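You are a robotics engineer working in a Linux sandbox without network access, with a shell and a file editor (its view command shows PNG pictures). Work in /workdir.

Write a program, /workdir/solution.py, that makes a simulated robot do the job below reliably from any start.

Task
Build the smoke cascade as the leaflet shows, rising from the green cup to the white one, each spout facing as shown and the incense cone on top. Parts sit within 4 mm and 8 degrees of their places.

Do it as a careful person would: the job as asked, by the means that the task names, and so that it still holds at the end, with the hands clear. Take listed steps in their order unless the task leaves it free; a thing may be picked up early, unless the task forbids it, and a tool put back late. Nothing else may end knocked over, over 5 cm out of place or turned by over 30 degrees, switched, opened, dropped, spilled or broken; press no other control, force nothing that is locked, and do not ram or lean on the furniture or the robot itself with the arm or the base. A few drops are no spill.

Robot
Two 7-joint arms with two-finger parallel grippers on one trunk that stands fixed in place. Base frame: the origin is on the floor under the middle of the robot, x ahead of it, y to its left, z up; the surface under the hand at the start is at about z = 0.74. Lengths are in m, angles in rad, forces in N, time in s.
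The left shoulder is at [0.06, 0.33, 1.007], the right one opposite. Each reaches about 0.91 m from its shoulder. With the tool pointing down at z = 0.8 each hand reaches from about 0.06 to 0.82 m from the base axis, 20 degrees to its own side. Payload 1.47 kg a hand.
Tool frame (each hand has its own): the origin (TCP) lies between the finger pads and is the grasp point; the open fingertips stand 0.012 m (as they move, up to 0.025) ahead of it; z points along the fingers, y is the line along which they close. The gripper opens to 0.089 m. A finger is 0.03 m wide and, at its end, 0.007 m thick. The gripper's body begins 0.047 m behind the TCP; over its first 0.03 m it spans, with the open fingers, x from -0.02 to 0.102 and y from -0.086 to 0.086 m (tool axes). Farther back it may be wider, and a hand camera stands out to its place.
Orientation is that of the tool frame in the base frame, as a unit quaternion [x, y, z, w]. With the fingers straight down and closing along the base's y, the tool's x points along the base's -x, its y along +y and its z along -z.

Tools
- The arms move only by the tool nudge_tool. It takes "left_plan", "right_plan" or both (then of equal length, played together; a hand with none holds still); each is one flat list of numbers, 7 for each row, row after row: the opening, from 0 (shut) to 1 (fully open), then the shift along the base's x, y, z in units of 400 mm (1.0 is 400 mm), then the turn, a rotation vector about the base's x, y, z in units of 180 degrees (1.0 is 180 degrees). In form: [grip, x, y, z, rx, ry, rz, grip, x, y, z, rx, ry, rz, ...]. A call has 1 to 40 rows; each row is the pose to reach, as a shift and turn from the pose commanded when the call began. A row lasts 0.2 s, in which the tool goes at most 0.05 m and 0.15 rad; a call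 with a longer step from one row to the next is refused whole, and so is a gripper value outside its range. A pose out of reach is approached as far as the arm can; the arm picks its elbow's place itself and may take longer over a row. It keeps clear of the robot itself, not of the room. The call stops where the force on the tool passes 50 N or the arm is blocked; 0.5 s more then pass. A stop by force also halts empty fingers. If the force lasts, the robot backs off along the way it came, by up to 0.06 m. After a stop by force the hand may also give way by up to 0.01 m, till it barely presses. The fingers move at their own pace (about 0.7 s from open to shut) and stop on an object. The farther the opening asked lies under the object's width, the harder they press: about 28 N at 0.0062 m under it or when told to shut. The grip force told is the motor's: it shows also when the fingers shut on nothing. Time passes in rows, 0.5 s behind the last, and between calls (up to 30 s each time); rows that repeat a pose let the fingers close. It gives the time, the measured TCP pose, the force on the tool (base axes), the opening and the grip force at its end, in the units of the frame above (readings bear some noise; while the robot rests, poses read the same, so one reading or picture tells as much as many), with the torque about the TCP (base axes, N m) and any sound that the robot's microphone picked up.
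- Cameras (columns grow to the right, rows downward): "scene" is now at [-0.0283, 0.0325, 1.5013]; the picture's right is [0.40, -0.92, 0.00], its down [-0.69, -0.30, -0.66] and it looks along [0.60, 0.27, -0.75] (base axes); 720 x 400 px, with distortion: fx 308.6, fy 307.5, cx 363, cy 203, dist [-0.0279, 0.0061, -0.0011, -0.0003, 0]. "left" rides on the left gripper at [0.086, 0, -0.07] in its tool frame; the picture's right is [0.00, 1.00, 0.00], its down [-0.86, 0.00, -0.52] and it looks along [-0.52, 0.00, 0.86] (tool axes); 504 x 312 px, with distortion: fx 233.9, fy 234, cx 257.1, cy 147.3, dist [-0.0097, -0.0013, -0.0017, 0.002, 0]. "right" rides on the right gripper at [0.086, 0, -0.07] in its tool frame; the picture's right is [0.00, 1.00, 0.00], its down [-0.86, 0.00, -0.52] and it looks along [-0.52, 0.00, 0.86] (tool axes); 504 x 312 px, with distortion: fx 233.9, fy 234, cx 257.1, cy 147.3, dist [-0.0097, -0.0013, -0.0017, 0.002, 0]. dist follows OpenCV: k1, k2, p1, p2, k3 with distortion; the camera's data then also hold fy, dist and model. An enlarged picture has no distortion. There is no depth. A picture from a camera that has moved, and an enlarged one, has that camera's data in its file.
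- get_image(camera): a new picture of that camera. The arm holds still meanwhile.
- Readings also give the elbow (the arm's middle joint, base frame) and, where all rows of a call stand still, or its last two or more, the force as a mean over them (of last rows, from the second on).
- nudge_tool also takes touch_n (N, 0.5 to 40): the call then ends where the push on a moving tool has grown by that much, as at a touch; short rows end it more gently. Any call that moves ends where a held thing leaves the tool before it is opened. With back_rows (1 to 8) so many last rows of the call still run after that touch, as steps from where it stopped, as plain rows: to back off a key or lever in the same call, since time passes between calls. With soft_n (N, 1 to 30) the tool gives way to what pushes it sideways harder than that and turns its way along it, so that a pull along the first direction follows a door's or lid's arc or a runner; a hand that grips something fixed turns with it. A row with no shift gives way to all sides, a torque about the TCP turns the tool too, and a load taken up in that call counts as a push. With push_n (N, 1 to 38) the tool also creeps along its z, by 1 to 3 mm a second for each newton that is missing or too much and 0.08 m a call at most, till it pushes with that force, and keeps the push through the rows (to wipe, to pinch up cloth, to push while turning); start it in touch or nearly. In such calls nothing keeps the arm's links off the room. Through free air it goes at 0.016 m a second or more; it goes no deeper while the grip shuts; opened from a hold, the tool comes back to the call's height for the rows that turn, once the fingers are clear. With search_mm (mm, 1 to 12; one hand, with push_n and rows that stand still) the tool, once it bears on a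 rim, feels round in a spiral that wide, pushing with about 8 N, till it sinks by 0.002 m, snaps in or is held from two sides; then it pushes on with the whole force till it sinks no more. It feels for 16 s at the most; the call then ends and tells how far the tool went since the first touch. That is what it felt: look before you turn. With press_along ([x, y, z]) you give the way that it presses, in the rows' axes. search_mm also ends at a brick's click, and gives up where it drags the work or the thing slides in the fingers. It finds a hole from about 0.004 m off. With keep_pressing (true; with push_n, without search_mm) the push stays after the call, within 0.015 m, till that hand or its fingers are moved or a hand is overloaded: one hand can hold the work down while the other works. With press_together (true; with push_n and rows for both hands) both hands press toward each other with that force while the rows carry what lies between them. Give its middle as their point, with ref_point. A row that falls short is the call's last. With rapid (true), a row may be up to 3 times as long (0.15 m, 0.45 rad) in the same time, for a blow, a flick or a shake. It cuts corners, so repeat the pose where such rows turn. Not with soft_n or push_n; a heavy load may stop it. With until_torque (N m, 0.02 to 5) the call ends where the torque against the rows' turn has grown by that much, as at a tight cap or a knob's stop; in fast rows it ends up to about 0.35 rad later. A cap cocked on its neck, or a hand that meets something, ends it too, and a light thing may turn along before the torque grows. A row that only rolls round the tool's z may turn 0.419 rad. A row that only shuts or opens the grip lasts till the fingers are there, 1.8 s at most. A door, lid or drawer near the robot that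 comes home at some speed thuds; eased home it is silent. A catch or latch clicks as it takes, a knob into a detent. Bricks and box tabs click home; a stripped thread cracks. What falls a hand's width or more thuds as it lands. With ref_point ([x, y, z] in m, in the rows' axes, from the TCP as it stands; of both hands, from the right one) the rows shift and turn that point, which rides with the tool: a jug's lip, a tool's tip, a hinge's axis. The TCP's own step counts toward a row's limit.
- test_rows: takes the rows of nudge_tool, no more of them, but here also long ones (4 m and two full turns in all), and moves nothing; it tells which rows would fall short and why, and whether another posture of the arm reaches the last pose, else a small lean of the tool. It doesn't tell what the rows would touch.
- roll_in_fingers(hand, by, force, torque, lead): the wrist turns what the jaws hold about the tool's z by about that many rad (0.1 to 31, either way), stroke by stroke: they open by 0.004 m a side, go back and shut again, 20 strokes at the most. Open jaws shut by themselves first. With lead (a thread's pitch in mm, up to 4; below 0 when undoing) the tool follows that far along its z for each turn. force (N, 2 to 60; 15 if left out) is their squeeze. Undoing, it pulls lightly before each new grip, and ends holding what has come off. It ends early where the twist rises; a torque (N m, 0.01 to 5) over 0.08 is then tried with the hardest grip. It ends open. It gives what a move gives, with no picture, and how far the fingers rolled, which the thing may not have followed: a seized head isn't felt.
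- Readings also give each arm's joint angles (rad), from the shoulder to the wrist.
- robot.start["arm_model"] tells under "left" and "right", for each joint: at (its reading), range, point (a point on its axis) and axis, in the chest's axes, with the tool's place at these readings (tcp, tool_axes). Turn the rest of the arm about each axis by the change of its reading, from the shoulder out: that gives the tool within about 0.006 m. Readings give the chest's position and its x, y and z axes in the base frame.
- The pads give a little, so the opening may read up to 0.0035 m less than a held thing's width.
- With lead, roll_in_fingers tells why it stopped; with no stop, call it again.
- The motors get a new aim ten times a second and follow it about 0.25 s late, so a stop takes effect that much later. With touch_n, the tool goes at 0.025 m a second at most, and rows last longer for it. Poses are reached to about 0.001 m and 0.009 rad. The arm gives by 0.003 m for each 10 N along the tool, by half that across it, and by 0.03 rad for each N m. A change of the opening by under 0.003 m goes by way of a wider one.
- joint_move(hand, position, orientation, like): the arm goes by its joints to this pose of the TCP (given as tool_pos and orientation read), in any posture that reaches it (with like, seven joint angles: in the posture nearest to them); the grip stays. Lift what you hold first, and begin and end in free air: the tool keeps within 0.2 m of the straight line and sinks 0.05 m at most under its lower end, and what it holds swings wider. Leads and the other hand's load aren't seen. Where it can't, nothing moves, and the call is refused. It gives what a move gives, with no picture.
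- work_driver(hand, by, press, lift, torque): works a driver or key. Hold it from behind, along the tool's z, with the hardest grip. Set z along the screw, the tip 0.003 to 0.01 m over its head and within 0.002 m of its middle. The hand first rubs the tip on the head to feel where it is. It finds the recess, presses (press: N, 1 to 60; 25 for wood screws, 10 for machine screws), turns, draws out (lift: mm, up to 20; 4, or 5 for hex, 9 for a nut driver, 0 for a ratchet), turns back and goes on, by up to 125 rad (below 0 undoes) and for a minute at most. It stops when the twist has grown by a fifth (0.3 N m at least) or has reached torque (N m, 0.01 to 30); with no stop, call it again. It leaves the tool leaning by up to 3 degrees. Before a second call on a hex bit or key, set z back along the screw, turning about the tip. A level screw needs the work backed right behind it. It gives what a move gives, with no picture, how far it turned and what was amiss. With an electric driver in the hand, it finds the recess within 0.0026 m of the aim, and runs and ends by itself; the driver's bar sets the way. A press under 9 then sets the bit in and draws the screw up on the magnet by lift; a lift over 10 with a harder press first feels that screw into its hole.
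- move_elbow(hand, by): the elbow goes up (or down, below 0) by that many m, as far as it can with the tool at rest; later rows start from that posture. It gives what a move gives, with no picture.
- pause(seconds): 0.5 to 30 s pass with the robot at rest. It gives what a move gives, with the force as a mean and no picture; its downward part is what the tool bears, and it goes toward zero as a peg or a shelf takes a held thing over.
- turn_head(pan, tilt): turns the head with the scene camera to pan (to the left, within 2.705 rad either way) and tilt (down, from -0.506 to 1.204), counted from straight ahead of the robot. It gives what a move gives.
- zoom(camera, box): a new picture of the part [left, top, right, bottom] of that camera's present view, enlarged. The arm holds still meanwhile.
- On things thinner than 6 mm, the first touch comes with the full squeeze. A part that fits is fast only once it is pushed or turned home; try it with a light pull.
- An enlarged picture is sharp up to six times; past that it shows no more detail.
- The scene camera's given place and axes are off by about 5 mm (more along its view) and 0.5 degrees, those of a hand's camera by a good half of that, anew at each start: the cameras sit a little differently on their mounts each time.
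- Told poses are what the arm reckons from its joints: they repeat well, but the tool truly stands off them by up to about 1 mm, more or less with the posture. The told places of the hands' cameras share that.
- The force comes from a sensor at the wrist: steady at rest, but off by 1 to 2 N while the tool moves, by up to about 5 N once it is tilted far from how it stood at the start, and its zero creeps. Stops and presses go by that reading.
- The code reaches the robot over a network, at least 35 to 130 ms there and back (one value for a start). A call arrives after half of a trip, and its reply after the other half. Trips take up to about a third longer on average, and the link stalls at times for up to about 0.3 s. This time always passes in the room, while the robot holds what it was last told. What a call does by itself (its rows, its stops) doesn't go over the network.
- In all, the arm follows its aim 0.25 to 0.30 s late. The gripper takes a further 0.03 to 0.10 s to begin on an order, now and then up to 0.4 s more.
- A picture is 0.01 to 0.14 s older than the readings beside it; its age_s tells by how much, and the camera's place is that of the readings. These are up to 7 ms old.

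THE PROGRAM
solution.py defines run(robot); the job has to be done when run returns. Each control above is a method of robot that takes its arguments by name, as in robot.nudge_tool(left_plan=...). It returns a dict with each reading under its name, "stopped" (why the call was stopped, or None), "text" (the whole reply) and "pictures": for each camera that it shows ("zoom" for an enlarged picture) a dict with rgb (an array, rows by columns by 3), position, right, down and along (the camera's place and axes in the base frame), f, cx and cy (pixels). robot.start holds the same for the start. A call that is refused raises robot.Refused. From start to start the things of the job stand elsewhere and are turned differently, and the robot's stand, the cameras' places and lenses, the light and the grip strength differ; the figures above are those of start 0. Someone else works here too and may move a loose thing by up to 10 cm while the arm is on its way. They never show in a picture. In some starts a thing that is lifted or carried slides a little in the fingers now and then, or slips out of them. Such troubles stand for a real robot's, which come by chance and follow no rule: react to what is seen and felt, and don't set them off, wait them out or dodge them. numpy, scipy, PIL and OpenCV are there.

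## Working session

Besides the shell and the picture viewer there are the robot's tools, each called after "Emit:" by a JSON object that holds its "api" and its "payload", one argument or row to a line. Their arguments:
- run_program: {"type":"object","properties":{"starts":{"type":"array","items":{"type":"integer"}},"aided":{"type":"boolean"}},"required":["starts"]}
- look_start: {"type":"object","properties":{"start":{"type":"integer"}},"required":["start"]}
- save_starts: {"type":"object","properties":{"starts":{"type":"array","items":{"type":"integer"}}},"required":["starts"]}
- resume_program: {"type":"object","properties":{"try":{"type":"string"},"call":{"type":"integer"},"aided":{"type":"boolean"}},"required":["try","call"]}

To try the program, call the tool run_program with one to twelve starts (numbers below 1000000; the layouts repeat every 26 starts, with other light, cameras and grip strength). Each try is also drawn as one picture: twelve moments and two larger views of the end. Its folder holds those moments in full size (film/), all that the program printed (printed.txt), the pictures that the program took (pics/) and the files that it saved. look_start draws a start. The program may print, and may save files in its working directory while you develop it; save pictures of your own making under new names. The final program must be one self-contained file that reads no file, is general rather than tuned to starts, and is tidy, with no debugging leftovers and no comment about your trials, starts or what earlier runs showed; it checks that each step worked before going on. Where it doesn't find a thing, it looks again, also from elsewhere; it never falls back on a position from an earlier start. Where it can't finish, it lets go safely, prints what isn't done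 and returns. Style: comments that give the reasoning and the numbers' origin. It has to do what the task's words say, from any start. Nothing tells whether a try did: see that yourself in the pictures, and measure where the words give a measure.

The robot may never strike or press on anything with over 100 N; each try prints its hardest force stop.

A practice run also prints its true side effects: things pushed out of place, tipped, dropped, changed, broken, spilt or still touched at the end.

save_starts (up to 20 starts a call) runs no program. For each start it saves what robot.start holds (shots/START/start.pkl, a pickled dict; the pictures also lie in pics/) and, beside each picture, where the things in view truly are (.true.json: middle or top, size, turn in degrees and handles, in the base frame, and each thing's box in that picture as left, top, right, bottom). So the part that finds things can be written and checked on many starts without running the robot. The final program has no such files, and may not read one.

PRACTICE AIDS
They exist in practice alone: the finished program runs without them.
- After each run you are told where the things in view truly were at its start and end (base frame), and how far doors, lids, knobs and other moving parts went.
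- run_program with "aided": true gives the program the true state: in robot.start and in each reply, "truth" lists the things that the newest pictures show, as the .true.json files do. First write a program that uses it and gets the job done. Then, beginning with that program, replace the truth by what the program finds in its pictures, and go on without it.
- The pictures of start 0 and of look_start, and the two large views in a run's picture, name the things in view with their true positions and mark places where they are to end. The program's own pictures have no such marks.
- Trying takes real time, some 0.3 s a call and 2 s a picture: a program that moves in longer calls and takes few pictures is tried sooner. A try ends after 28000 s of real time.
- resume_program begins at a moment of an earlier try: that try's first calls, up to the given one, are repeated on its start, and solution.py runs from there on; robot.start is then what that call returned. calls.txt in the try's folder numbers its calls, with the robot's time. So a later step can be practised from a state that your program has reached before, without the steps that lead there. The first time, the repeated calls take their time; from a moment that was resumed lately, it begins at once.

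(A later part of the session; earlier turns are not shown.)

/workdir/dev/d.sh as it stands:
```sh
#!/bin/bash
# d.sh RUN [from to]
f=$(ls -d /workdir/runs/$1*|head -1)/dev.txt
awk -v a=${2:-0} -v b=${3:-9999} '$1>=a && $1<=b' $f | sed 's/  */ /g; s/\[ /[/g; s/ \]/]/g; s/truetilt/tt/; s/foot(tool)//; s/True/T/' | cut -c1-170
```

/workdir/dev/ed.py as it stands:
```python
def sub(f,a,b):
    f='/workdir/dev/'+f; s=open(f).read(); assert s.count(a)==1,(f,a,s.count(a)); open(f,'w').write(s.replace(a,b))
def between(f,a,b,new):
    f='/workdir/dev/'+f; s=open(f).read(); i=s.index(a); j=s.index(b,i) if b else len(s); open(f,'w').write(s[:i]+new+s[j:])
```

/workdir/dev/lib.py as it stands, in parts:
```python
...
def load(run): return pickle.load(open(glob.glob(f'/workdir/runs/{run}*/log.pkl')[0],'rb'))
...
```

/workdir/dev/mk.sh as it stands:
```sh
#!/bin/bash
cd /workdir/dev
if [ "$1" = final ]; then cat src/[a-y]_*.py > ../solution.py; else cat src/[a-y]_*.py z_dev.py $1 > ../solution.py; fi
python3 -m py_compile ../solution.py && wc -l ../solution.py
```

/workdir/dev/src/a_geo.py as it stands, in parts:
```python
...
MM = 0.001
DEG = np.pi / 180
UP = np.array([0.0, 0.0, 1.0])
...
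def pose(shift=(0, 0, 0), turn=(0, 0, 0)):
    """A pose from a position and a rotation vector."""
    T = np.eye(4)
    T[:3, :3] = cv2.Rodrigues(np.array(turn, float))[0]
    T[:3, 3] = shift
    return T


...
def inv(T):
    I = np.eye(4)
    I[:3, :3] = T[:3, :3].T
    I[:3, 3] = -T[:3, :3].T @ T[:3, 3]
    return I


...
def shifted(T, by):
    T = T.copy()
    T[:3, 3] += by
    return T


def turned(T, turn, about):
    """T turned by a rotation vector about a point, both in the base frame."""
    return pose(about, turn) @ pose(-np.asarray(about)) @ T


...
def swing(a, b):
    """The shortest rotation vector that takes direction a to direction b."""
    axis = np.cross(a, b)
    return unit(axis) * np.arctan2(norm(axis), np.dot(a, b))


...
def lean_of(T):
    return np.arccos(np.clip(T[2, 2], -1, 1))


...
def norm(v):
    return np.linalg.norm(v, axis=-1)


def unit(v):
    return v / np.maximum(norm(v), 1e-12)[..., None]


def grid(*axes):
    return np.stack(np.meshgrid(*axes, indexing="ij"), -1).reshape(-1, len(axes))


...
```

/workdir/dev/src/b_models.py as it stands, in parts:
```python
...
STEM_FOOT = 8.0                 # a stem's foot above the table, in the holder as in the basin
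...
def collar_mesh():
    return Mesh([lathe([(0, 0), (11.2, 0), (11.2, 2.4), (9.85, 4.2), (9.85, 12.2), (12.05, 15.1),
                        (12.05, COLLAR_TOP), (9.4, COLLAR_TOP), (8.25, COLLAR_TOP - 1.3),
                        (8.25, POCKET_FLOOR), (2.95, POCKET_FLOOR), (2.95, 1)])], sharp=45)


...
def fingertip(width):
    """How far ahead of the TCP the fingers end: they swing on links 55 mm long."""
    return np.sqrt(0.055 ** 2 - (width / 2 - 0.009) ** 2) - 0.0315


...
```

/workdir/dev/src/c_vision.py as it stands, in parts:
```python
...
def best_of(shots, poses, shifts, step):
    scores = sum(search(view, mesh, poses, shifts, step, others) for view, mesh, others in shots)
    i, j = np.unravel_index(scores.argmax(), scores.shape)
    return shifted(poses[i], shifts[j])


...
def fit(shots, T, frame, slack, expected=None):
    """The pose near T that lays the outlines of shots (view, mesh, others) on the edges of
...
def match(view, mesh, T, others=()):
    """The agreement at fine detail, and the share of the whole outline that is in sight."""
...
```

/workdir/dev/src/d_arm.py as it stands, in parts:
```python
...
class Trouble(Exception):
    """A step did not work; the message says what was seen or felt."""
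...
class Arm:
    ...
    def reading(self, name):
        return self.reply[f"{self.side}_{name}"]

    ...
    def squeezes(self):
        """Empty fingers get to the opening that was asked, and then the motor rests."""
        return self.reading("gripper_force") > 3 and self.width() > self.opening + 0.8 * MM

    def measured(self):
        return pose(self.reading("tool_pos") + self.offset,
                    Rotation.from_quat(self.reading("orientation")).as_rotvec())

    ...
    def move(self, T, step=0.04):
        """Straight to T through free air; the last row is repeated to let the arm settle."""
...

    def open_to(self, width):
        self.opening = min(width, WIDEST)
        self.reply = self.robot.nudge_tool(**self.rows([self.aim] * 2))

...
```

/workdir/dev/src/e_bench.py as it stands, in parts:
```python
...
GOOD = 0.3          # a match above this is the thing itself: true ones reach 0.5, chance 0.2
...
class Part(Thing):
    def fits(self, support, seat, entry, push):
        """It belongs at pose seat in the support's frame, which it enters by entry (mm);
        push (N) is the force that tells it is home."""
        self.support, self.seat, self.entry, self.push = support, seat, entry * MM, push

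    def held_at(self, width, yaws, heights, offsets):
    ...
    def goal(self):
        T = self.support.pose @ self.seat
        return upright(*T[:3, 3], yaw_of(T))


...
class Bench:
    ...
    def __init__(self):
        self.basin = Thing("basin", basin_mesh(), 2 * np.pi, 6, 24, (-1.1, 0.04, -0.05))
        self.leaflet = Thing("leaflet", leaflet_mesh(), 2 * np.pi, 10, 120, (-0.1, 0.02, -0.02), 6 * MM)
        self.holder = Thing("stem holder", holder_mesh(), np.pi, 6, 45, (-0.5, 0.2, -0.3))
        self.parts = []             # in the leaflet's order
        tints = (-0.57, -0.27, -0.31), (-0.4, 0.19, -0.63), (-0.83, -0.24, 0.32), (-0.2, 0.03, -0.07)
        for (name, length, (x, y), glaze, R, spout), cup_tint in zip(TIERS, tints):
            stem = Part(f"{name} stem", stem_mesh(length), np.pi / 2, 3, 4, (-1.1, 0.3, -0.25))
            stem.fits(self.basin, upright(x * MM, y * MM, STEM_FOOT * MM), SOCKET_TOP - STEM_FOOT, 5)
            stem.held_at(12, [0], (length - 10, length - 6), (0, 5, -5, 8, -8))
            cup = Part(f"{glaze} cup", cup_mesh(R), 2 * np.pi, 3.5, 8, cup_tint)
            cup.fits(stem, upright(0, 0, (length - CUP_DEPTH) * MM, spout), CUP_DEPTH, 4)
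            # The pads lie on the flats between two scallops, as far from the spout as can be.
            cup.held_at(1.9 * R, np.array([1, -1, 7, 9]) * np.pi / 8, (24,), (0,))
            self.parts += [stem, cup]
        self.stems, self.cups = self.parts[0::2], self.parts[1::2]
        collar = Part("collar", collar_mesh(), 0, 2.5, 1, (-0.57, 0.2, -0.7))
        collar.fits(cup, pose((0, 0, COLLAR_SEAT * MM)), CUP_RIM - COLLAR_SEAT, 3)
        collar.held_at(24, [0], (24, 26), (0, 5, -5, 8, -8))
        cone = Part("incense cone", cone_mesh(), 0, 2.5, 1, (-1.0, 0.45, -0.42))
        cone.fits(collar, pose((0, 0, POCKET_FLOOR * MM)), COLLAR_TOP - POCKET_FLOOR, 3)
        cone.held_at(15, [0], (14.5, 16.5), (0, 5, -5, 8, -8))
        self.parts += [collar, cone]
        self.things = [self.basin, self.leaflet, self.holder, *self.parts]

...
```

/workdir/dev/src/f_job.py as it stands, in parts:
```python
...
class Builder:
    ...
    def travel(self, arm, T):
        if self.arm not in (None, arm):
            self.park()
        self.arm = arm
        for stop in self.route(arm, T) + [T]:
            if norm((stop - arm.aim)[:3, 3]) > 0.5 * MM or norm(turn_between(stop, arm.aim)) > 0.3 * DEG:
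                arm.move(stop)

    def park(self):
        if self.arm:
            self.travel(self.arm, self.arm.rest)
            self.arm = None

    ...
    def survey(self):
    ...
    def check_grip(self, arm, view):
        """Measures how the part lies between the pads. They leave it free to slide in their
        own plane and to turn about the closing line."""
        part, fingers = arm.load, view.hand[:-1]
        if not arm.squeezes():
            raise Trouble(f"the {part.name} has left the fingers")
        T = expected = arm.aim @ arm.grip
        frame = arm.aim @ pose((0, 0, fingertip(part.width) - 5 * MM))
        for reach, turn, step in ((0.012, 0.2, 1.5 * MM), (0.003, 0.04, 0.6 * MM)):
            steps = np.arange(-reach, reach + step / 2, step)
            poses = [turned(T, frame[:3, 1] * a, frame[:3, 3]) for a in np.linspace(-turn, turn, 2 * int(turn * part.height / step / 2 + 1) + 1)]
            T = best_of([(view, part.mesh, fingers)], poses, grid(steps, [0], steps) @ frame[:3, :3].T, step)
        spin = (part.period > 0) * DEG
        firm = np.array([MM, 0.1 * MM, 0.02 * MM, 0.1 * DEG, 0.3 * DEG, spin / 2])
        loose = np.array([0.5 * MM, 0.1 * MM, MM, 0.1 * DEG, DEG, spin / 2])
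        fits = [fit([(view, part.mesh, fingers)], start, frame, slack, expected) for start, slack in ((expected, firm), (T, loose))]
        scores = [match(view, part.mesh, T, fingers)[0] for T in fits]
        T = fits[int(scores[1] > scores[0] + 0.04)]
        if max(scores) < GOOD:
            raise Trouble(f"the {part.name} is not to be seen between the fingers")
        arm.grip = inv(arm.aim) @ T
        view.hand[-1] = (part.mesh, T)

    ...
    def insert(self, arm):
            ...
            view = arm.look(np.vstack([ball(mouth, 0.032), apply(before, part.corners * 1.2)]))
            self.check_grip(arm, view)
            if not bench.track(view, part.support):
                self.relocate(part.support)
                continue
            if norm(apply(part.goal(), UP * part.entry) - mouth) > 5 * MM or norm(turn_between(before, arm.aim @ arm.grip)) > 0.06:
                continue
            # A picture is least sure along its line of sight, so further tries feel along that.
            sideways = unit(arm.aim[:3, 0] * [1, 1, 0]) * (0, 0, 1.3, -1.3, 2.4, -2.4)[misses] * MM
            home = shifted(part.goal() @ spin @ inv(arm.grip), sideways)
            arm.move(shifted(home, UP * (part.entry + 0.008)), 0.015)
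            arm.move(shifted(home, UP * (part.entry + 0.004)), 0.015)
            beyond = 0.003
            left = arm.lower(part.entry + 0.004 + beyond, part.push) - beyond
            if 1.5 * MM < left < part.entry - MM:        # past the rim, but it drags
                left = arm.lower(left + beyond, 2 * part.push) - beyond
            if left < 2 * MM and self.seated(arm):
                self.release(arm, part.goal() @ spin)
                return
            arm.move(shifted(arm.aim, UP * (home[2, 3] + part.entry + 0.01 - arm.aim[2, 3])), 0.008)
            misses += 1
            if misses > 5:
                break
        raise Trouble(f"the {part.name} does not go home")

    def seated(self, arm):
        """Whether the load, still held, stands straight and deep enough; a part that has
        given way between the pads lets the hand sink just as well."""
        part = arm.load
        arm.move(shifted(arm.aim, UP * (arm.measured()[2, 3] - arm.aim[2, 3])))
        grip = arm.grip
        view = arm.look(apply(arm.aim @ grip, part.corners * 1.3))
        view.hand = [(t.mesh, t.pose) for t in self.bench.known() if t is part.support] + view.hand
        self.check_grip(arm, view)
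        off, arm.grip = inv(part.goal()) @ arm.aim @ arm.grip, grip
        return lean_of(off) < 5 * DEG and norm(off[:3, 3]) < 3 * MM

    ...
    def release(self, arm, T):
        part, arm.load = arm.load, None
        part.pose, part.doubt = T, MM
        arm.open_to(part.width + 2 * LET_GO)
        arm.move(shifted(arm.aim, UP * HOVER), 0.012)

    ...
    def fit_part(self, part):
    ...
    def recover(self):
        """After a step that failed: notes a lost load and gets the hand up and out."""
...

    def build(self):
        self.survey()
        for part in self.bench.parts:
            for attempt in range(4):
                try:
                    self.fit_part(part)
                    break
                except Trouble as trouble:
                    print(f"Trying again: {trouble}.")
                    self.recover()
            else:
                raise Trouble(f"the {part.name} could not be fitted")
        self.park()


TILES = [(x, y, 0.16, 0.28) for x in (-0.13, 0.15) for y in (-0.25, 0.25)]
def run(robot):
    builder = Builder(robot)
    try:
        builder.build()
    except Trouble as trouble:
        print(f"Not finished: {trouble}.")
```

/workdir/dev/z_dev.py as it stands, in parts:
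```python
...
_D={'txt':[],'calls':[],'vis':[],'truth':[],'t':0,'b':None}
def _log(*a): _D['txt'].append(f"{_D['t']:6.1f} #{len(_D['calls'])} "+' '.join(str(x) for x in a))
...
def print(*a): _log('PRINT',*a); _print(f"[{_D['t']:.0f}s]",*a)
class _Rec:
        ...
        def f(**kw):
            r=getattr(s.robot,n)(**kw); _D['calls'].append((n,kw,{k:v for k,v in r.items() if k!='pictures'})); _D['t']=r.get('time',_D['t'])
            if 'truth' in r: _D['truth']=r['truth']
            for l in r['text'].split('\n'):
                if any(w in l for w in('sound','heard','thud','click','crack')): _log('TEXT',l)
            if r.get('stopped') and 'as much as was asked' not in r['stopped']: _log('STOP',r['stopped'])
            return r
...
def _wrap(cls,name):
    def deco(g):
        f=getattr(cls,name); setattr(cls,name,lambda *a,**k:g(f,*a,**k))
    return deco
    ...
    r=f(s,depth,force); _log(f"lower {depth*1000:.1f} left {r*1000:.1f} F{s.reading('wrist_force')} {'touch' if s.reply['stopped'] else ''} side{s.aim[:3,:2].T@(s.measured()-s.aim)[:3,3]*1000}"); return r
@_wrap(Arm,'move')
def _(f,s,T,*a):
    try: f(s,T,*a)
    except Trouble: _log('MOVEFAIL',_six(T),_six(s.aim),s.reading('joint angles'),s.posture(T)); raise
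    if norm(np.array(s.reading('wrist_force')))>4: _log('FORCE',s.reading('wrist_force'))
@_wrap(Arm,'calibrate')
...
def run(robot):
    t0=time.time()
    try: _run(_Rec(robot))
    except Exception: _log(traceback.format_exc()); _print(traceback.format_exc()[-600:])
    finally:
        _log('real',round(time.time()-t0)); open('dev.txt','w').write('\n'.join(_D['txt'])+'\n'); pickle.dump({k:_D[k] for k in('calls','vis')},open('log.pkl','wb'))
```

View /workdir/runs/018_start32/film.png

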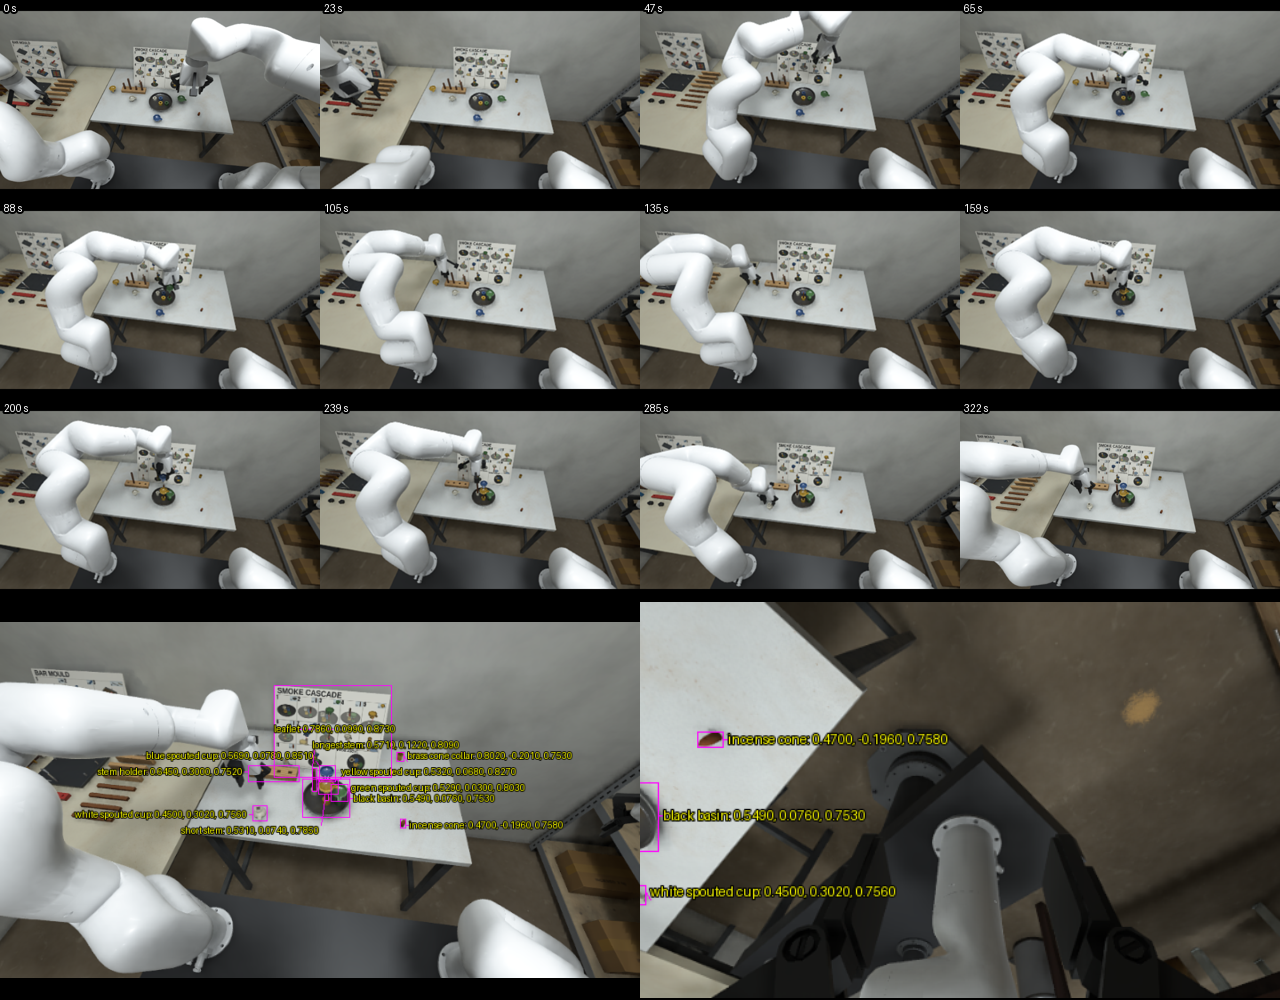

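```bash
cd /workdir/dev; python3 - <<'E'
from ed import *
sub('src/d_arm.py','''    def open_to(self, width):''','''    def ease(self, height, zero):
        """Feels its way straight up or down to a height of the TCP, and returns how far it
        stayed short. Aiming 2.5 mm ahead pushes with 4 to 5 N. The hand gives way to side
        forces (counted from zero) at about the arm's own stiffness, and where it sticks it
        rocks a little to each side, as one does with a tight peg."""
        way, stalls = np.sign(height - self.aim[2, 3]), 0
        left = (height - self.measured()[2, 3]) * way
        while left > -2.5 * MM * (way < 0) and stalls < (5 if left > MM else 1):
            side = (self.reading("wrist_force") - zero) * [1, 1, 0]
            rock = np.array([(0, 0, 0), (0, 0, 0), (1, 0, 0), (-1.5, 1, 0), (0.5, -2, 0)][stalls]) * 0.7 * MM
            T = shifted(self.aim, side * 0.3 * MM * (norm(side) > 0.4) + rock)
            T[2, 3] = height + way * (2.5 * MM - left)
            self.move(T)
            before, left = left, (height - self.measured()[2, 3]) * way
            stalls = stalls + 1 if before - left < 0.6 * MM else 0
        return left

    def open_to(self, width):''')
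between('src/f_job.py','''        T = expected = arm.aim @ arm.grip
''','''        if max(scores) < GOOD:''','''        T = expected = arm.aim @ arm.grip
        frame = arm.aim @ pose((0, 0, fingertip(part.width) - 7 * MM))
        frame = turned(frame, swing(frame[:3, 2], np.cross(frame[:3, 1], np.cross(frame[:3, 1], UP))), frame[:3, 3])
        # One picture can hardly tell a part that sits lower from one that sits farther away.
        # It is gravity that makes parts slide, so the fit is much freer down than across.
        for reach, turn, step in ((0.015, 0.2, 1.5 * MM), (0.003, 0.04, 0.6 * MM)):
            shifts = grid((-step, 0, step), [0], np.arange(-reach, reach + step / 2, step)) @ frame[:3, :3].T
            turns = np.linspace(-turn, turn, 2 * int(turn * part.height / step / 2 + 1) + 1)
            poses = [turned(T, frame[:3, 1] * a, frame[:3, 3]) for a in turns]
            T = best_of([(view, part.mesh, fingers)], poses, shifts, step)
        slack = np.array([0.06 * MM, 0.1 * MM, 2 * MM, 0.1 * DEG, 2 * DEG, (part.period > 0) * 0.5 * DEG])
        fits = [fit([(view, part.mesh, fingers)], start, frame, slack, expected) for start in (expected, T)]
        scores = [match(view, part.mesh, T, fingers)[0] for T in fits]
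        T = fits[int(scores[1] > scores[0] + 0.03)]
''')
between('src/f_job.py','''            sideways = unit(''','''            misses += 1''','''            sideways = unit(arm.aim[:3, 0] * [1, 1, 0]) * (0, 0, 2, -2, 3.5, -3.5)[misses] * MM
            home = shifted(part.goal() @ spin @ inv(arm.grip), sideways)
            arm.move(shifted(home, UP * (part.entry + 0.008)), 0.015)
            arm.move(shifted(home, UP * (part.entry + 0.002)), 0.015)
            zero = np.array(arm.reading("wrist_force"))
            if arm.ease(home[2, 3], zero) < 2.5 * MM and self.seated(arm):
                self.release(arm, part.goal() @ spin)
                return
            if arm.ease(home[2, 3] + part.entry + 0.003, zero) > MM:
                self.release(arm, arm.aim @ arm.grip)
                raise Trouble(f"the {part.name} sticks")
''')
sub('src/e_bench.py','''    def fits(self, support, seat, entry, push):
        """It belongs at pose seat in the support's frame, which it enters by entry (mm);
        push (N) is the force that tells it is home."""
        self.support, self.seat, self.entry, self.push = support, seat, entry * MM, push
''','''    def fits(self, support, seat, entry):
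        """It belongs at pose seat in the support's frame, which it enters by entry (mm)."""
        self.support, self.seat, self.entry = support, seat, entry * MM
''')
sub('src/e_bench.py','SOCKET_TOP - STEM_FOOT, 5)','SOCKET_TOP - STEM_FOOT)')
sub('src/e_bench.py','CUP_DEPTH, 4)','CUP_DEPTH)')
sub('src/e_bench.py','COLLAR_SEAT, 3)','COLLAR_SEAT)')
sub('src/e_bench.py','POCKET_FLOOR, 3)','POCKET_FLOOR)')
between('src/f_job.py','''    def build(self):''','''        self.park()


TILES''','''    def build(self):
        for part in self.bench.parts:
            for attempt in range(4):
                try:
                    if part.on is not part.support:
                        self.fit_part(part)
                    break
                except Trouble as trouble:
                    print(f"Trying again: {trouble}.")
                    self.recover()
            else:
                raise Trouble(f"the {part.name} could not be fitted")
''')
sub('src/f_job.py','''        builder.build()
''','''        builder.survey()
        builder.build()
''')
sub('z_dev.py','''@_wrap(Arm,'move')''','''@_wrap(Arm,'ease')
def _(f,s,h,zero):
    n=len(_D['calls']); A=s.aim; r=f(s,h,zero); C=[c[2] for c in _D['calls'][n:]]
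    _log(f"ease left {r*1000:.1f} side{A[:3,:2].T@(s.aim-A)[:3,3]*1000}",' '.join(f"{(c[s.side+'_tool_pos'][2]+s.offset[2]-h)*1000:.0f}"+(f"/{norm(c[s.side+'_wrist_force']-zero):.0f}" if norm(c[s.side+'_wrist_force']-zero)>1.5 else '') for c in C)); return r
def _state(b):
    return dict(things={t.name:(t.pose,t.doubt,t.on and t.on.name,t.last) for t in b.bench.things},spots=b.spots,arm=b.arm and b.arm.side,
        arms=[dict(mount=a.mount,offset=a.offset,aim=a.aim,opening=a.opening,grip=a.grip,reply={k:v for k,v in a.reply.items() if k!='pictures'},load=a.load and a.load.name) for a in b.arms],
        cams={k:{**v,'rgb':np.zeros(v['rgb'].shape,bool)} for k,v in b.robot.start['pictures'].items()})
@_wrap(Builder,'recover')
def _(f,s,*a): _D['states'][len(_D['calls'])]=_state(s); _log('STATE'); return f(s,*a)
@_wrap(Builder,'fit_part')
def _(f,s,*a): _D['states'][len(_D['calls'])]=_state(s); return f(s,*a)
@_wrap(Arm,'move')''')
sub('z_dev.py',"'t':0,","'states':{},'t':0,")
sub('z_dev.py',"for k in('calls','vis')}","for k in('calls','vis','states')}")
sub('z_dev.py',"    if norm(np.array(s.reading('wrist_force')))>4: _log","    if norm(np.array(s.reading('wrist_force')))>8: _log")
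E
./mk.sh
```

```text
1449 ../solution.py
```

Emit:
{"api": "run_program", "payload": {
  "starts": [27,30,34,36],
  "aided": true
}}

```text
start 27: the program ran to its end; ended at 835 s after 742 calls; force stops 0; side effects: cascade stem3 is still touched; picture: runs/020_start27/film.png
truly, at the start (base frame, m): black basin middle [0.533, 0.076, 0.753], turned 177.0 degrees; shortest stem middle [0.689, 0.221, 0.773], turned -84.0 degrees; green spouted cup middle [0.474, -0.322, 0.756], turned -121.0 degrees; short stem middle [0.68, 0.312, 0.785], turned -84.0 degrees; yellow spouted cup middle [0.691, 0.082, 0.756], turned -146.0 degrees; long stem middle [0.693, 0.175, 0.797], turned -84.0 degrees; blue spouted cup middle [0.478, -0.15, 0.756], turned -138.0 degrees; longest stem middle [0.684, 0.267, 0.809], turned -84.0 degrees; white spouted cup middle [0.77, 0.301, 0.756], turned -88.0 degrees; brass cone collar middle [0.589, -0.097, 0.753], turned 38.0 degrees; incense cone middle [0.704, -0.149, 0.758], turned -106.0 degrees; raw paste bar middle [0.452, 0.845, 0.746], turned -90.0 degrees; raw paste bar middle [0.405, 0.845, 0.746], turned -90.0 degrees; raw paste bar middle [0.499, 0.845, 0.746], turned -90.0 degrees; raw paste bar middle [0.546, 0.845, 0.746], turned -90.0 degrees; wooden punch middle [0.595, 0.845, 0.756], turned -90.0 degrees
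truly, at the end (base frame, m): black basin middle [0.532, 0.076, 0.753], turned 177.0 degrees; shortest stem middle [0.49, 0.097, 0.773], turned -93.0 degrees; green spouted cup middle [0.49, 0.104, 0.803], turned 87.0 degrees; short stem middle [0.533, 0.094, 0.785], turned 177.0 degrees; yellow spouted cup middle [0.527, 0.095, 0.827], turned 177.0 degrees; long stem middle [0.53, 0.054, 0.851], turned 176.0 degrees; blue spouted cup middle [0.478, -0.15, 0.756], turned -138.0 degrees; longest stem middle [0.684, 0.267, 0.809], turned -84.0 degrees; white spouted cup middle [0.77, 0.301, 0.756], turned -88.0 degrees; brass cone collar middle [0.589, -0.097, 0.753], turned 38.0 degrees; incense cone middle [0.704, -0.149, 0.758], turned -106.0 degrees; stem holder middle [0.687, 0.244, 0.752], turned -84.0 degrees; leaflet middle [0.864, 0.015, 0.873], turned -90.0 degrees
[392s] Trying again: the long stem does not go home.
[535s] Trying again: the long stem does not go home.
[694s] Trying again: the long stem does not go home.
[833s] Trying again: the long stem does not go home.
[835s] Not finished: the long stem could not be fitted.

start 30: the program ran to its end; ended at 899 s after 804 calls; force stops 0; side effects: cascade stem4 is still touched; picture: runs/020_start30/film.png
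truly, at the start (base frame, m): black basin middle [0.654, 0.03, 0.753], turned -89.0 degrees; shortest stem middle [0.677, 0.256, 0.773], turned -103.0 degrees; green spouted cup middle [0.601, -0.247, 0.756], turned -119.0 degrees; short stem middle [0.698, 0.345, 0.785], turned -103.0 degrees; yellow spouted cup middle [0.468, 0.01, 0.756], turned -93.0 degrees; long stem middle [0.667, 0.211, 0.797], turned -103.0 degrees; blue spouted cup middle [0.57, -0.141, 0.756], turned 161.0 degrees; longest stem middle [0.688, 0.301, 0.809], turned -103.0 degrees; white spouted cup middle [0.581, 0.291, 0.756], turned -24.0 degrees; brass cone collar middle [0.642, -0.364, 0.753], turned -153.0 degrees; incense cone middle [0.713, -0.121, 0.758], turned -159.0 degrees; raw paste bar middle [0.452, 0.845, 0.746], turned -90.0 degrees; raw paste bar middle [0.405, 0.845, 0.746], turned -90.0 degrees; raw paste bar middle [0.499, 0.845, 0.746], turned -90.0 degrees; raw paste bar middle [0.546, 0.845, 0.746], turned -90.0 degrees; wooden punch middle [0.595, 0.845, 0.756], turned -90.0 degrees
truly, at the end (base frame, m): black basin middle [0.654, 0.029, 0.753], turned -89.0 degrees; shortest stem middle [0.637, -0.015, 0.773], turned -89.0 degrees; green spouted cup middle [0.631, -0.015, 0.803], turned -179.0 degrees; short stem middle [0.636, 0.029, 0.785], turned -88.0 degrees; yellow spouted cup middle [0.636, 0.023, 0.827], turned -89.0 degrees; long stem middle [0.68, 0.03, 0.797], turned -179.0 degrees; blue spouted cup middle [0.674, 0.029, 0.851], turned -179.0 degrees; longest stem middle [0.679, 0.07, 0.864], turned -88.0 degrees; white spouted cup middle [0.581, 0.291, 0.756], turned -24.0 degrees; brass cone collar middle [0.642, -0.364, 0.753], turned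 -153.0 degrees; incense cone middle [0.713, -0.121, 0.758], turned -159.0 degrees; leaflet middle [0.857, 0.017, 0.873], turned -91.0 degrees; stem holder middle [0.682, 0.278, 0.752], turned -103.0 degrees
[455s] Trying again: the longest stem does not go home.
[602s] Trying again: the longest stem does not go home.
[745s] Trying again: the longest stem does not go home.
[898s] Trying again: the longest stem does not go home.
[899s] Not finished: the longest stem could not be fitted.

start 34: the program ran to its end; ended at 463 s after 338 calls; force stops 0; side effects: none; picture: runs/020_start34/film.png
truly, at the start (base frame, m): black basin middle [0.566, -0.036, 0.753], turned -28.0 degrees; shortest stem middle [0.608, 0.195, 0.773], turned -93.0 degrees; green spouted cup middle [0.674, -0.346, 0.756], turned 147.0 degrees; short stem middle [0.613, 0.287, 0.785], turned -93.0 degrees; yellow spouted cup middle [0.478, 0.306, 0.756], turned -24.0 degrees; long stem middle [0.605, 0.149, 0.797], turned -93.0 degrees; blue spouted cup middle [0.386, -0.058, 0.756], turned -28.0 degrees; longest stem middle [0.61, 0.241, 0.809], turned -93.0 degrees; white spouted cup middle [0.554, 0.402, 0.756], turned -65.0 degrees; brass cone collar middle [0.579, -0.248, 0.753], turned 141.0 degrees; incense cone middle [0.391, -0.226, 0.758], turned 178.0 degrees; stem holder middle [0.609, 0.218, 0.752], turned -93.0 degrees; leaflet middle [0.81, 0.085, 0.873], turned -89.0 degrees
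truly, at the end (base frame, m): black basin middle [0.566, -0.036, 0.753], turned -28.0 degrees; shortest stem middle [0.596, -0.072, 0.773], turned -118.0 degrees; green spouted cup middle [0.593, -0.077, 0.803], turned -118.0 degrees; short stem middle [0.558, -0.051, 0.785], turned -28.0 degrees; yellow spouted cup middle [0.563, -0.054, 0.827], turned -27.0 degrees; long stem middle [0.578, -0.013, 0.797], turned -28.0 degrees; blue spouted cup middle [0.575, -0.019, 0.851], turned -119.0 degrees; longest stem middle [0.539, 0.008, 0.809], turned -28.0 degrees; white spouted cup middle [0.545, 0.006, 0.875], turned -28.0 degrees; brass cone collar middle [0.54, 0.009, 0.89], turned 158.0 degrees; incense cone middle [0.541, 0.01, 0.916], turned -166.0 degrees

start 36: the program ran to its end; ended at 796 s after 760 calls; force stops 0; side effects: cascade stem3 is still touched; picture: runs/020_start36/film.png
truly, at the start (base frame, m): black basin middle [0.497, -0.009, 0.753], turned -179.0 degrees; shortest stem middle [0.471, 0.181, 0.773], turned -79.0 degrees; green spouted cup middle [0.343, -0.058, 0.756], turned 72.0 degrees; short stem middle [0.453, 0.271, 0.785], turned -79.0 degrees; yellow spouted cup middle [0.369, 0.219, 0.756], turned 109.0 degrees; long stem middle [0.48, 0.136, 0.797], turned -79.0 degrees; blue spouted cup middle [0.435, -0.27, 0.756], turned -36.0 degrees; longest stem middle [0.462, 0.226, 0.809], turned -79.0 degrees; white spouted cup middle [0.693, 0.349, 0.756], turned 98.0 degrees; brass cone collar middle [0.296, -0.298, 0.753], turned -179.0 degrees; incense cone middle [0.328, -0.178, 0.758], turned 10.0 degrees; leaflet middle [0.708, -0.002, 0.873], turned -92.0 degrees; stem holder middle [0.467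, 0.204, 0.752], turned -79.0 degrees
truly, at the end (base frame, m): black basin middle [0.497, -0.009, 0.753], turned -179.0 degrees; shortest stem middle [0.452, 0.009, 0.773], turned -90.0 degrees; green spouted cup middle [0.453, 0.015, 0.803], turned 90.0 degrees; short stem middle [0.496, 0.009, 0.785], turned 1.0 degrees; yellow spouted cup middle [0.49, 0.009, 0.827], turned -178.0 degrees; long stem middle [0.495, -0.031, 0.849], turned 179.0 degrees; blue spouted cup middle [0.435, -0.27, 0.756], turned -36.0 degrees; longest stem middle [0.462, 0.226, 0.809], turned -79.0 degrees; white spouted cup middle [0.693, 0.349, 0.756], turned 98.0 degrees; brass cone collar middle [0.296, -0.298, 0.753], turned -179.0 degrees; incense cone middle [0.328, -0.178, 0.758], turned 10.0 degrees; leaflet middle [0.708, -0.002, 0.873], turned -92.0 degrees; stem holder middle [0.467, 0.204, 0.752], turned -79.0 degrees
[372s] Trying again: the long stem does not go home.
[512s] Trying again: the long stem does not go home.
[659s] Trying again: the long stem does not go home.
[794s] Trying again: the long stem does not go home.
[796s] Not finished: the long stem could not be fitted.
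```

```bash
cd /workdir/dev; ./d.sh 020_start27 205 400 | head -40; echo; ./d.sh 020_start36 185 260 | head -30;  ./d.sh 020_start34 | grep ease
```

```text
 205.1 #141 v34 grip yellow cup w52.2 m0.81 [0. 0. 0.] [-0. 0. -0.1] err [-1.1 0.1 0.9] -0.5 tt 1
 208.2 #144 v35 track basin T m0.63 sh0.33 d[-0.3 0.7] [0. 0. 0.] err [-1.9 0.8 1.] -0.6 tt 0
 208.2 #144 v36 track yellow cup T m0.74 sh1.00 d[0.8 -0.1] [-0. 0. 1.2] err [-0.5 -0.2 0.2] 0.5 tt 0
 208.2 #144 PLAN long stem left tilt0 post[60.5 -0.3] stop None 0.0s
 212.6 #147 v37 track long stem T m0.91 sh0.82 d[-2.1 0.8] [0. -0. -0.1] err [-1.8 -0.1 0.] -0.3 tt 0
 216.4 #149 lower 25.0 left 0.5 F[0.1, -0.2, 0.0] side[-0.6 1.]
 225.9 #155 v38 grip long stem w11.9 m0.81 [1.2 -0.4 0.2] [0.1 0.8 0.2] err [-0.4 1.7 -0.4] 0.2 tt 0
 225.9 #155 v39 track basin T m0.72 sh0.54 d[1.5 2.1] [0. -0. 0.] err [-0.4 2.8 1.] -0.6 tt 0
 241.8 #169 ease left 0.4 side[0.4 0.1] 20 17 16 15/4 13 11 9 7 5 3 1 0/3
 242.8 #171 v40 grip long stem w11.9 m0.79 [4. 0.3 -0.2] [-0.2 2.5 0.2] err [-0.2 0.2 -0.] 0.0 tt 0
 251.6 #179 ease left -0.3 side[-0.3 -0.1] -20 -17 -14 -11 -8 -5 -3 0
 252.7 #181 v41 grip long stem w11.9 m0.78 [0.7 0.1 -0.] [-0. 0.4 0.1] err [-0.4 2.5 -0.4] -0.5 tt 0
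 252.7 #181 v42 track basin T m0.74 sh0.52 d[-0.2 -0.1] [0. -0. -0.1] err [-0.6 2.7 1.] -0.7 tt 0
 264.3 #191 ease left -0.5 side[0.7 -0.] 18 15 11 8 5 2 -1/2 -1/5
 265.4 #193 v43 grip long stem w11.9 m0.78 [3.4 -0.2 -0.2] [0.1 2.2 -0.2] err [-0.4 0.9 0.2] -0.4 tt 0
 278.4 #205 ease left -1.0 side[-0.3 -0.1] -21 -19 -17 -15 -13 -11 -9 -7 -5 -3 -1 1
 279.6 #207 v44 grip long stem w11.9 m0.78 [0. -0.2 -0.1] [0.1 0. 0.1] err [-0.4 2. 0.1] -0.1 tt 1
 279.6 #207 v45 track basin T m0.73 sh0.53 d[0.2 -0.] [0. -0. -0.2] err [-0.4 2.7 1.] -0.8 tt 0
 295.3 #221 ease left -0.1 side[0.2 -0.3] 20 17 16/2 15/3 12 10 8 6 4 1 -0/3 -0/4
 296.3 #223 v46 grip long stem w11.9 m0.80 [2.5 0.5 -0.] [-0.2 1.6 0.2] err [-0.9 0.9 -0.1] -0.8 tt 2
 306.1 #232 ease left -1.2 side[-0.2 0.1] -21 -19 -16 -13 -10 -7 -5 -1 1
 307.2 #234 v47 grip long stem w11.9 m0.75 [-1.5 0.3 0.1] [-0.2 -1. 0.1] err [-0.7 2.7 0.4] -0.7 tt 2
 307.2 #234 v48 track basin T m0.72 sh0.53 d[-0.4 0.] [0. 0. 0.] err [-0.8 2.7 1.] -0.8 tt 0
 319.8 #245 ease left -0.4 side[0.4 -0.3] 18 16 15/4 11 8 5 2 -0/3 -0/6
 320.9 #247 v49 grip long stem w11.9 m0.77 [5.3 0. -0.6] [-0. 3.3 0.1] err [-0.9 1. 0.2] -0.2 tt 1
 333.9 #259 ease left -0.7 side[0.2 -0.2] -21 -19 -17 -15 -13 -11 -9 -7 -5 -3 -1 1
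 335.0 #261 v50 grip long stem w11.9 m0.80 [2.4 -0.2 -0.3] [0.1 1.5 -0.] err [0.1 2.1 0.3] -0.7 tt 1
 335.0 #261 v51 track basin T m0.76 sh0.53 d[0.5 -0.3] [0. -0. -0.1] err [-0.4 2.5 1.] -0.9 tt 0
 347.5 #272 ease left -0.4 side[-0. -0.5] 18 16/3 15/3 12 9 5 2 -0/2 -0/5
 348.6 #274 v52 grip long stem w11.9 m0.80 [1. 0.1 0.] [-0.1 0.6 -0.] err [-0.8 0.7 0.2] -0.1 tt 2
 364.1 #288 ease left -0.8 side[-0.8 -0.] -22 -20 -18 -16 -14 -12 -10 -9 -7 -5 -3 -2 -1 1
 365.2 #290 v53 grip long stem w11.9 m0.77 [-2.6 0.1 0.1] [-0.1 -1.6 0.] err [-0.1 2.3 -0.1] -1.0 tt 2
 365.2 #290 v54 track basin T m0.73 sh0.54 d[-0.1 0.] [0. -0. -0.1] err [-0.5 2.5 1.] -1.0 tt 0
 377.9 #301 ease left -0.7 side[0.4 -0.2] 18 16/2 12 9 7 3 0 -1/3 -1/4
 379.0 #303 v55 grip long stem w11.9 m0.80 [5.9 0.1 -0.6] [-0. 3.7 -0.] err [-0.2 0.4 0.5] -0.1 tt 1
 392.1 #315 ease left -1.0 side[0.3 -0.4] -21 -19 -17 -15 -13 -11 -9 -7 -5 -3 -1 1
 392.1 #315 PRINT Trying again: the long stem does not go home.
 392.1 #315 STATE
 394.9 #318 v56 grip long stem w11.9 m0.81 [2.9 -0.2 -0.3] [0.1 1.9 -0.1] err [-0.7 2.3 -0.2] -0.9 tt 1
 394.9 #318 v57 track basin T m0.75 sh0.52 d[-0.2 0.] [0. 0. 0.1] err [-0.7 2.5 1.] -0.9 tt 0

 185.9 #141 v30 track yellow cup T m0.76 sh0.98 d[-0.5 0.6] [-0. -0. -0.3] err [-1.4 0.2 0.2] 0.1 tt 0
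 189.5 #143 lower 25.0 left 0.2 F[0.1, 0.2, -0.2] side[-0.3 -0.5]
 198.1 #149 v31 grip yellow cup w52.2 m0.79 [-0.7 0.1 -0.4] [-0. -1.7 0.5] err [-1.7 -1.8 0.4] 0.1 tt 0
 198.1 #149 v32 track short stem T m0.79 sh0.69 d[-0.4 -0.3] [0. -0. 0.4] err [-1.7 -1.3 0.] 0.3 tt 0
 212.6 #163 ease left 0.9 side[-1.2 0.6] 12 10 9 8 5 3 1 1/2 1/4 1/4 1/4 1/4
 213.6 #165 v33 grip yellow cup w52.2 m0.78 [0.1 0. -0.1] [-0. 0.1 0.1] err [-2.3 -2. 1.3] -0.6 tt 2
 216.6 #168 v34 track basin T m0.80 sh0.31 d[0.3 0.] [-0. -0. -0.] err [-1.1 -1.3 1.] 0.3 tt 0
 216.6 #168 v35 track yellow cup T m0.83 sh0.97 d[-0.8 -0.] [0. 0. 1.7] err [-1.7 -0.6 0.2] 1.0 tt 0
 216.6 #168 PLAN long stem left tilt0 post[200.4 -0.6] stop None 0.0s
 220.8 #171 v36 track long stem T m0.93 sh0.82 d[-1.1 -2.2] [-0. -0. -0.3] err [-2.3 -1.1 0.] -0.4 tt 0
 224.5 #173 lower 25.0 left 0.2 F[0.0, 0.1, -0.1] side[0.5 -0.1]
 234.4 #179 v37 grip long stem w11.8 m0.77 [1.1 -0.1 -0.9] [0.1 0.7 -0.3] err [-0.9 0.4 1.2] -0.7 tt 0
 234.4 #179 v38 track basin T m0.78 sh0.52 d[0.3 1.7] [-0. 0. -0.5] err [-0.8 0.4 1.] -0.3 tt 0
 251.1 #195 ease left 1.4 side[0.4 0.4] 19 17 14 12 10 8 5 3 1 1/4 1/5 1/5 1/4 1/5
 252.1 #197 v39 grip long stem w11.8 m0.79 [3.1 -0.1 -0.] [0.1 2. 0.] err [-0.7 -0.6 1.2] -0.1 tt 1
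 92.1 #57 ease left 0.7 side[1.1 0.8] 20 18 16 14 12 10 8 6 4 1 1/3
 131.5 #84 ease left 0.6 side[0.1 -0.] 11 9 7 5 3 1 1/3
 178.7 #118 ease left -1.4 side[-10.7 -0.5] 20 18 16 14 14/4 14/3 14/4 11/2 9 6 4 2 0 -1 -1/4
 212.2 #144 ease left -0.3 side[-0.3 -0.] 10 7 4 1 -0/3 -0/4
 249.7 #175 ease left -0.3 side[-0.4 -0.] 20 18 16 15/3 15/5 13 11 8 7 5 2 -0 -0/3
 284.6 #201 ease left 0.3 side[-0.1 0.1] 10 7 5 1 0/3 0/5
 320.1 #229 ease left 0.6 side[-9.8 -0.1] 20 17 15 13 10 8 5 3 1 1/4
 331.1 #240 ease left -3.0 side[10.2 -0.2] -20 -17 -14 -12 -9 -6 -3 -0 3
 345.7 #254 ease left 0.6 side[-10.3 -0.] 19 16 16/4 13 10 8 5 2 1/3 1/4
 379.2 #279 ease left 0.2 side[-0.3 0.] 10 8 6 3 1 0/3 0/5
 421.1 #307 ease left -0.0 side[-0.1 0.] 12 10 7 5 3 0 -0/3
 453.0 #332 ease left 0.6 side[-0.2 -0.] 6 4 2 1/2 1/4
```

```bash
cd /workdir/dev; python3 - <<'E'
from ed import *
sub('src/d_arm.py','(5 if left > MM else 1)','(5 if left > 1.5 * MM else 1)')
sub('src/f_job.py','''        return lean_of(off) < 5 * DEG and norm(off[:3, 3]) < 3 * MM''','''        return lean_of(off) < 8 * DEG and abs(off[2, 3]) < 4 * MM''')
sub('src/f_job.py','''if arm.ease(home[2, 3], zero) < 2.5 * MM and''','''if abs(arm.ease(home[2, 3], zero)) < 2.5 * MM and''')
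E
cat > x2.py <<'E'
@_wrap(Builder,'recover')
def _(f,s,*a):
    _D['n']=_D.get('n',0)+1
    if s.arm and s.arm.load and not s.arm.squeezes() or _D['n']>1:
        s.robot.pause(seconds=3); _D['states'][len(_D['calls'])]=_state(s); _log('STATE'); raise Trouble('stop for statistics')
    return f(s,*a)
E
./mk.sh x2.py
```

```text
1455 ../solution.py
```

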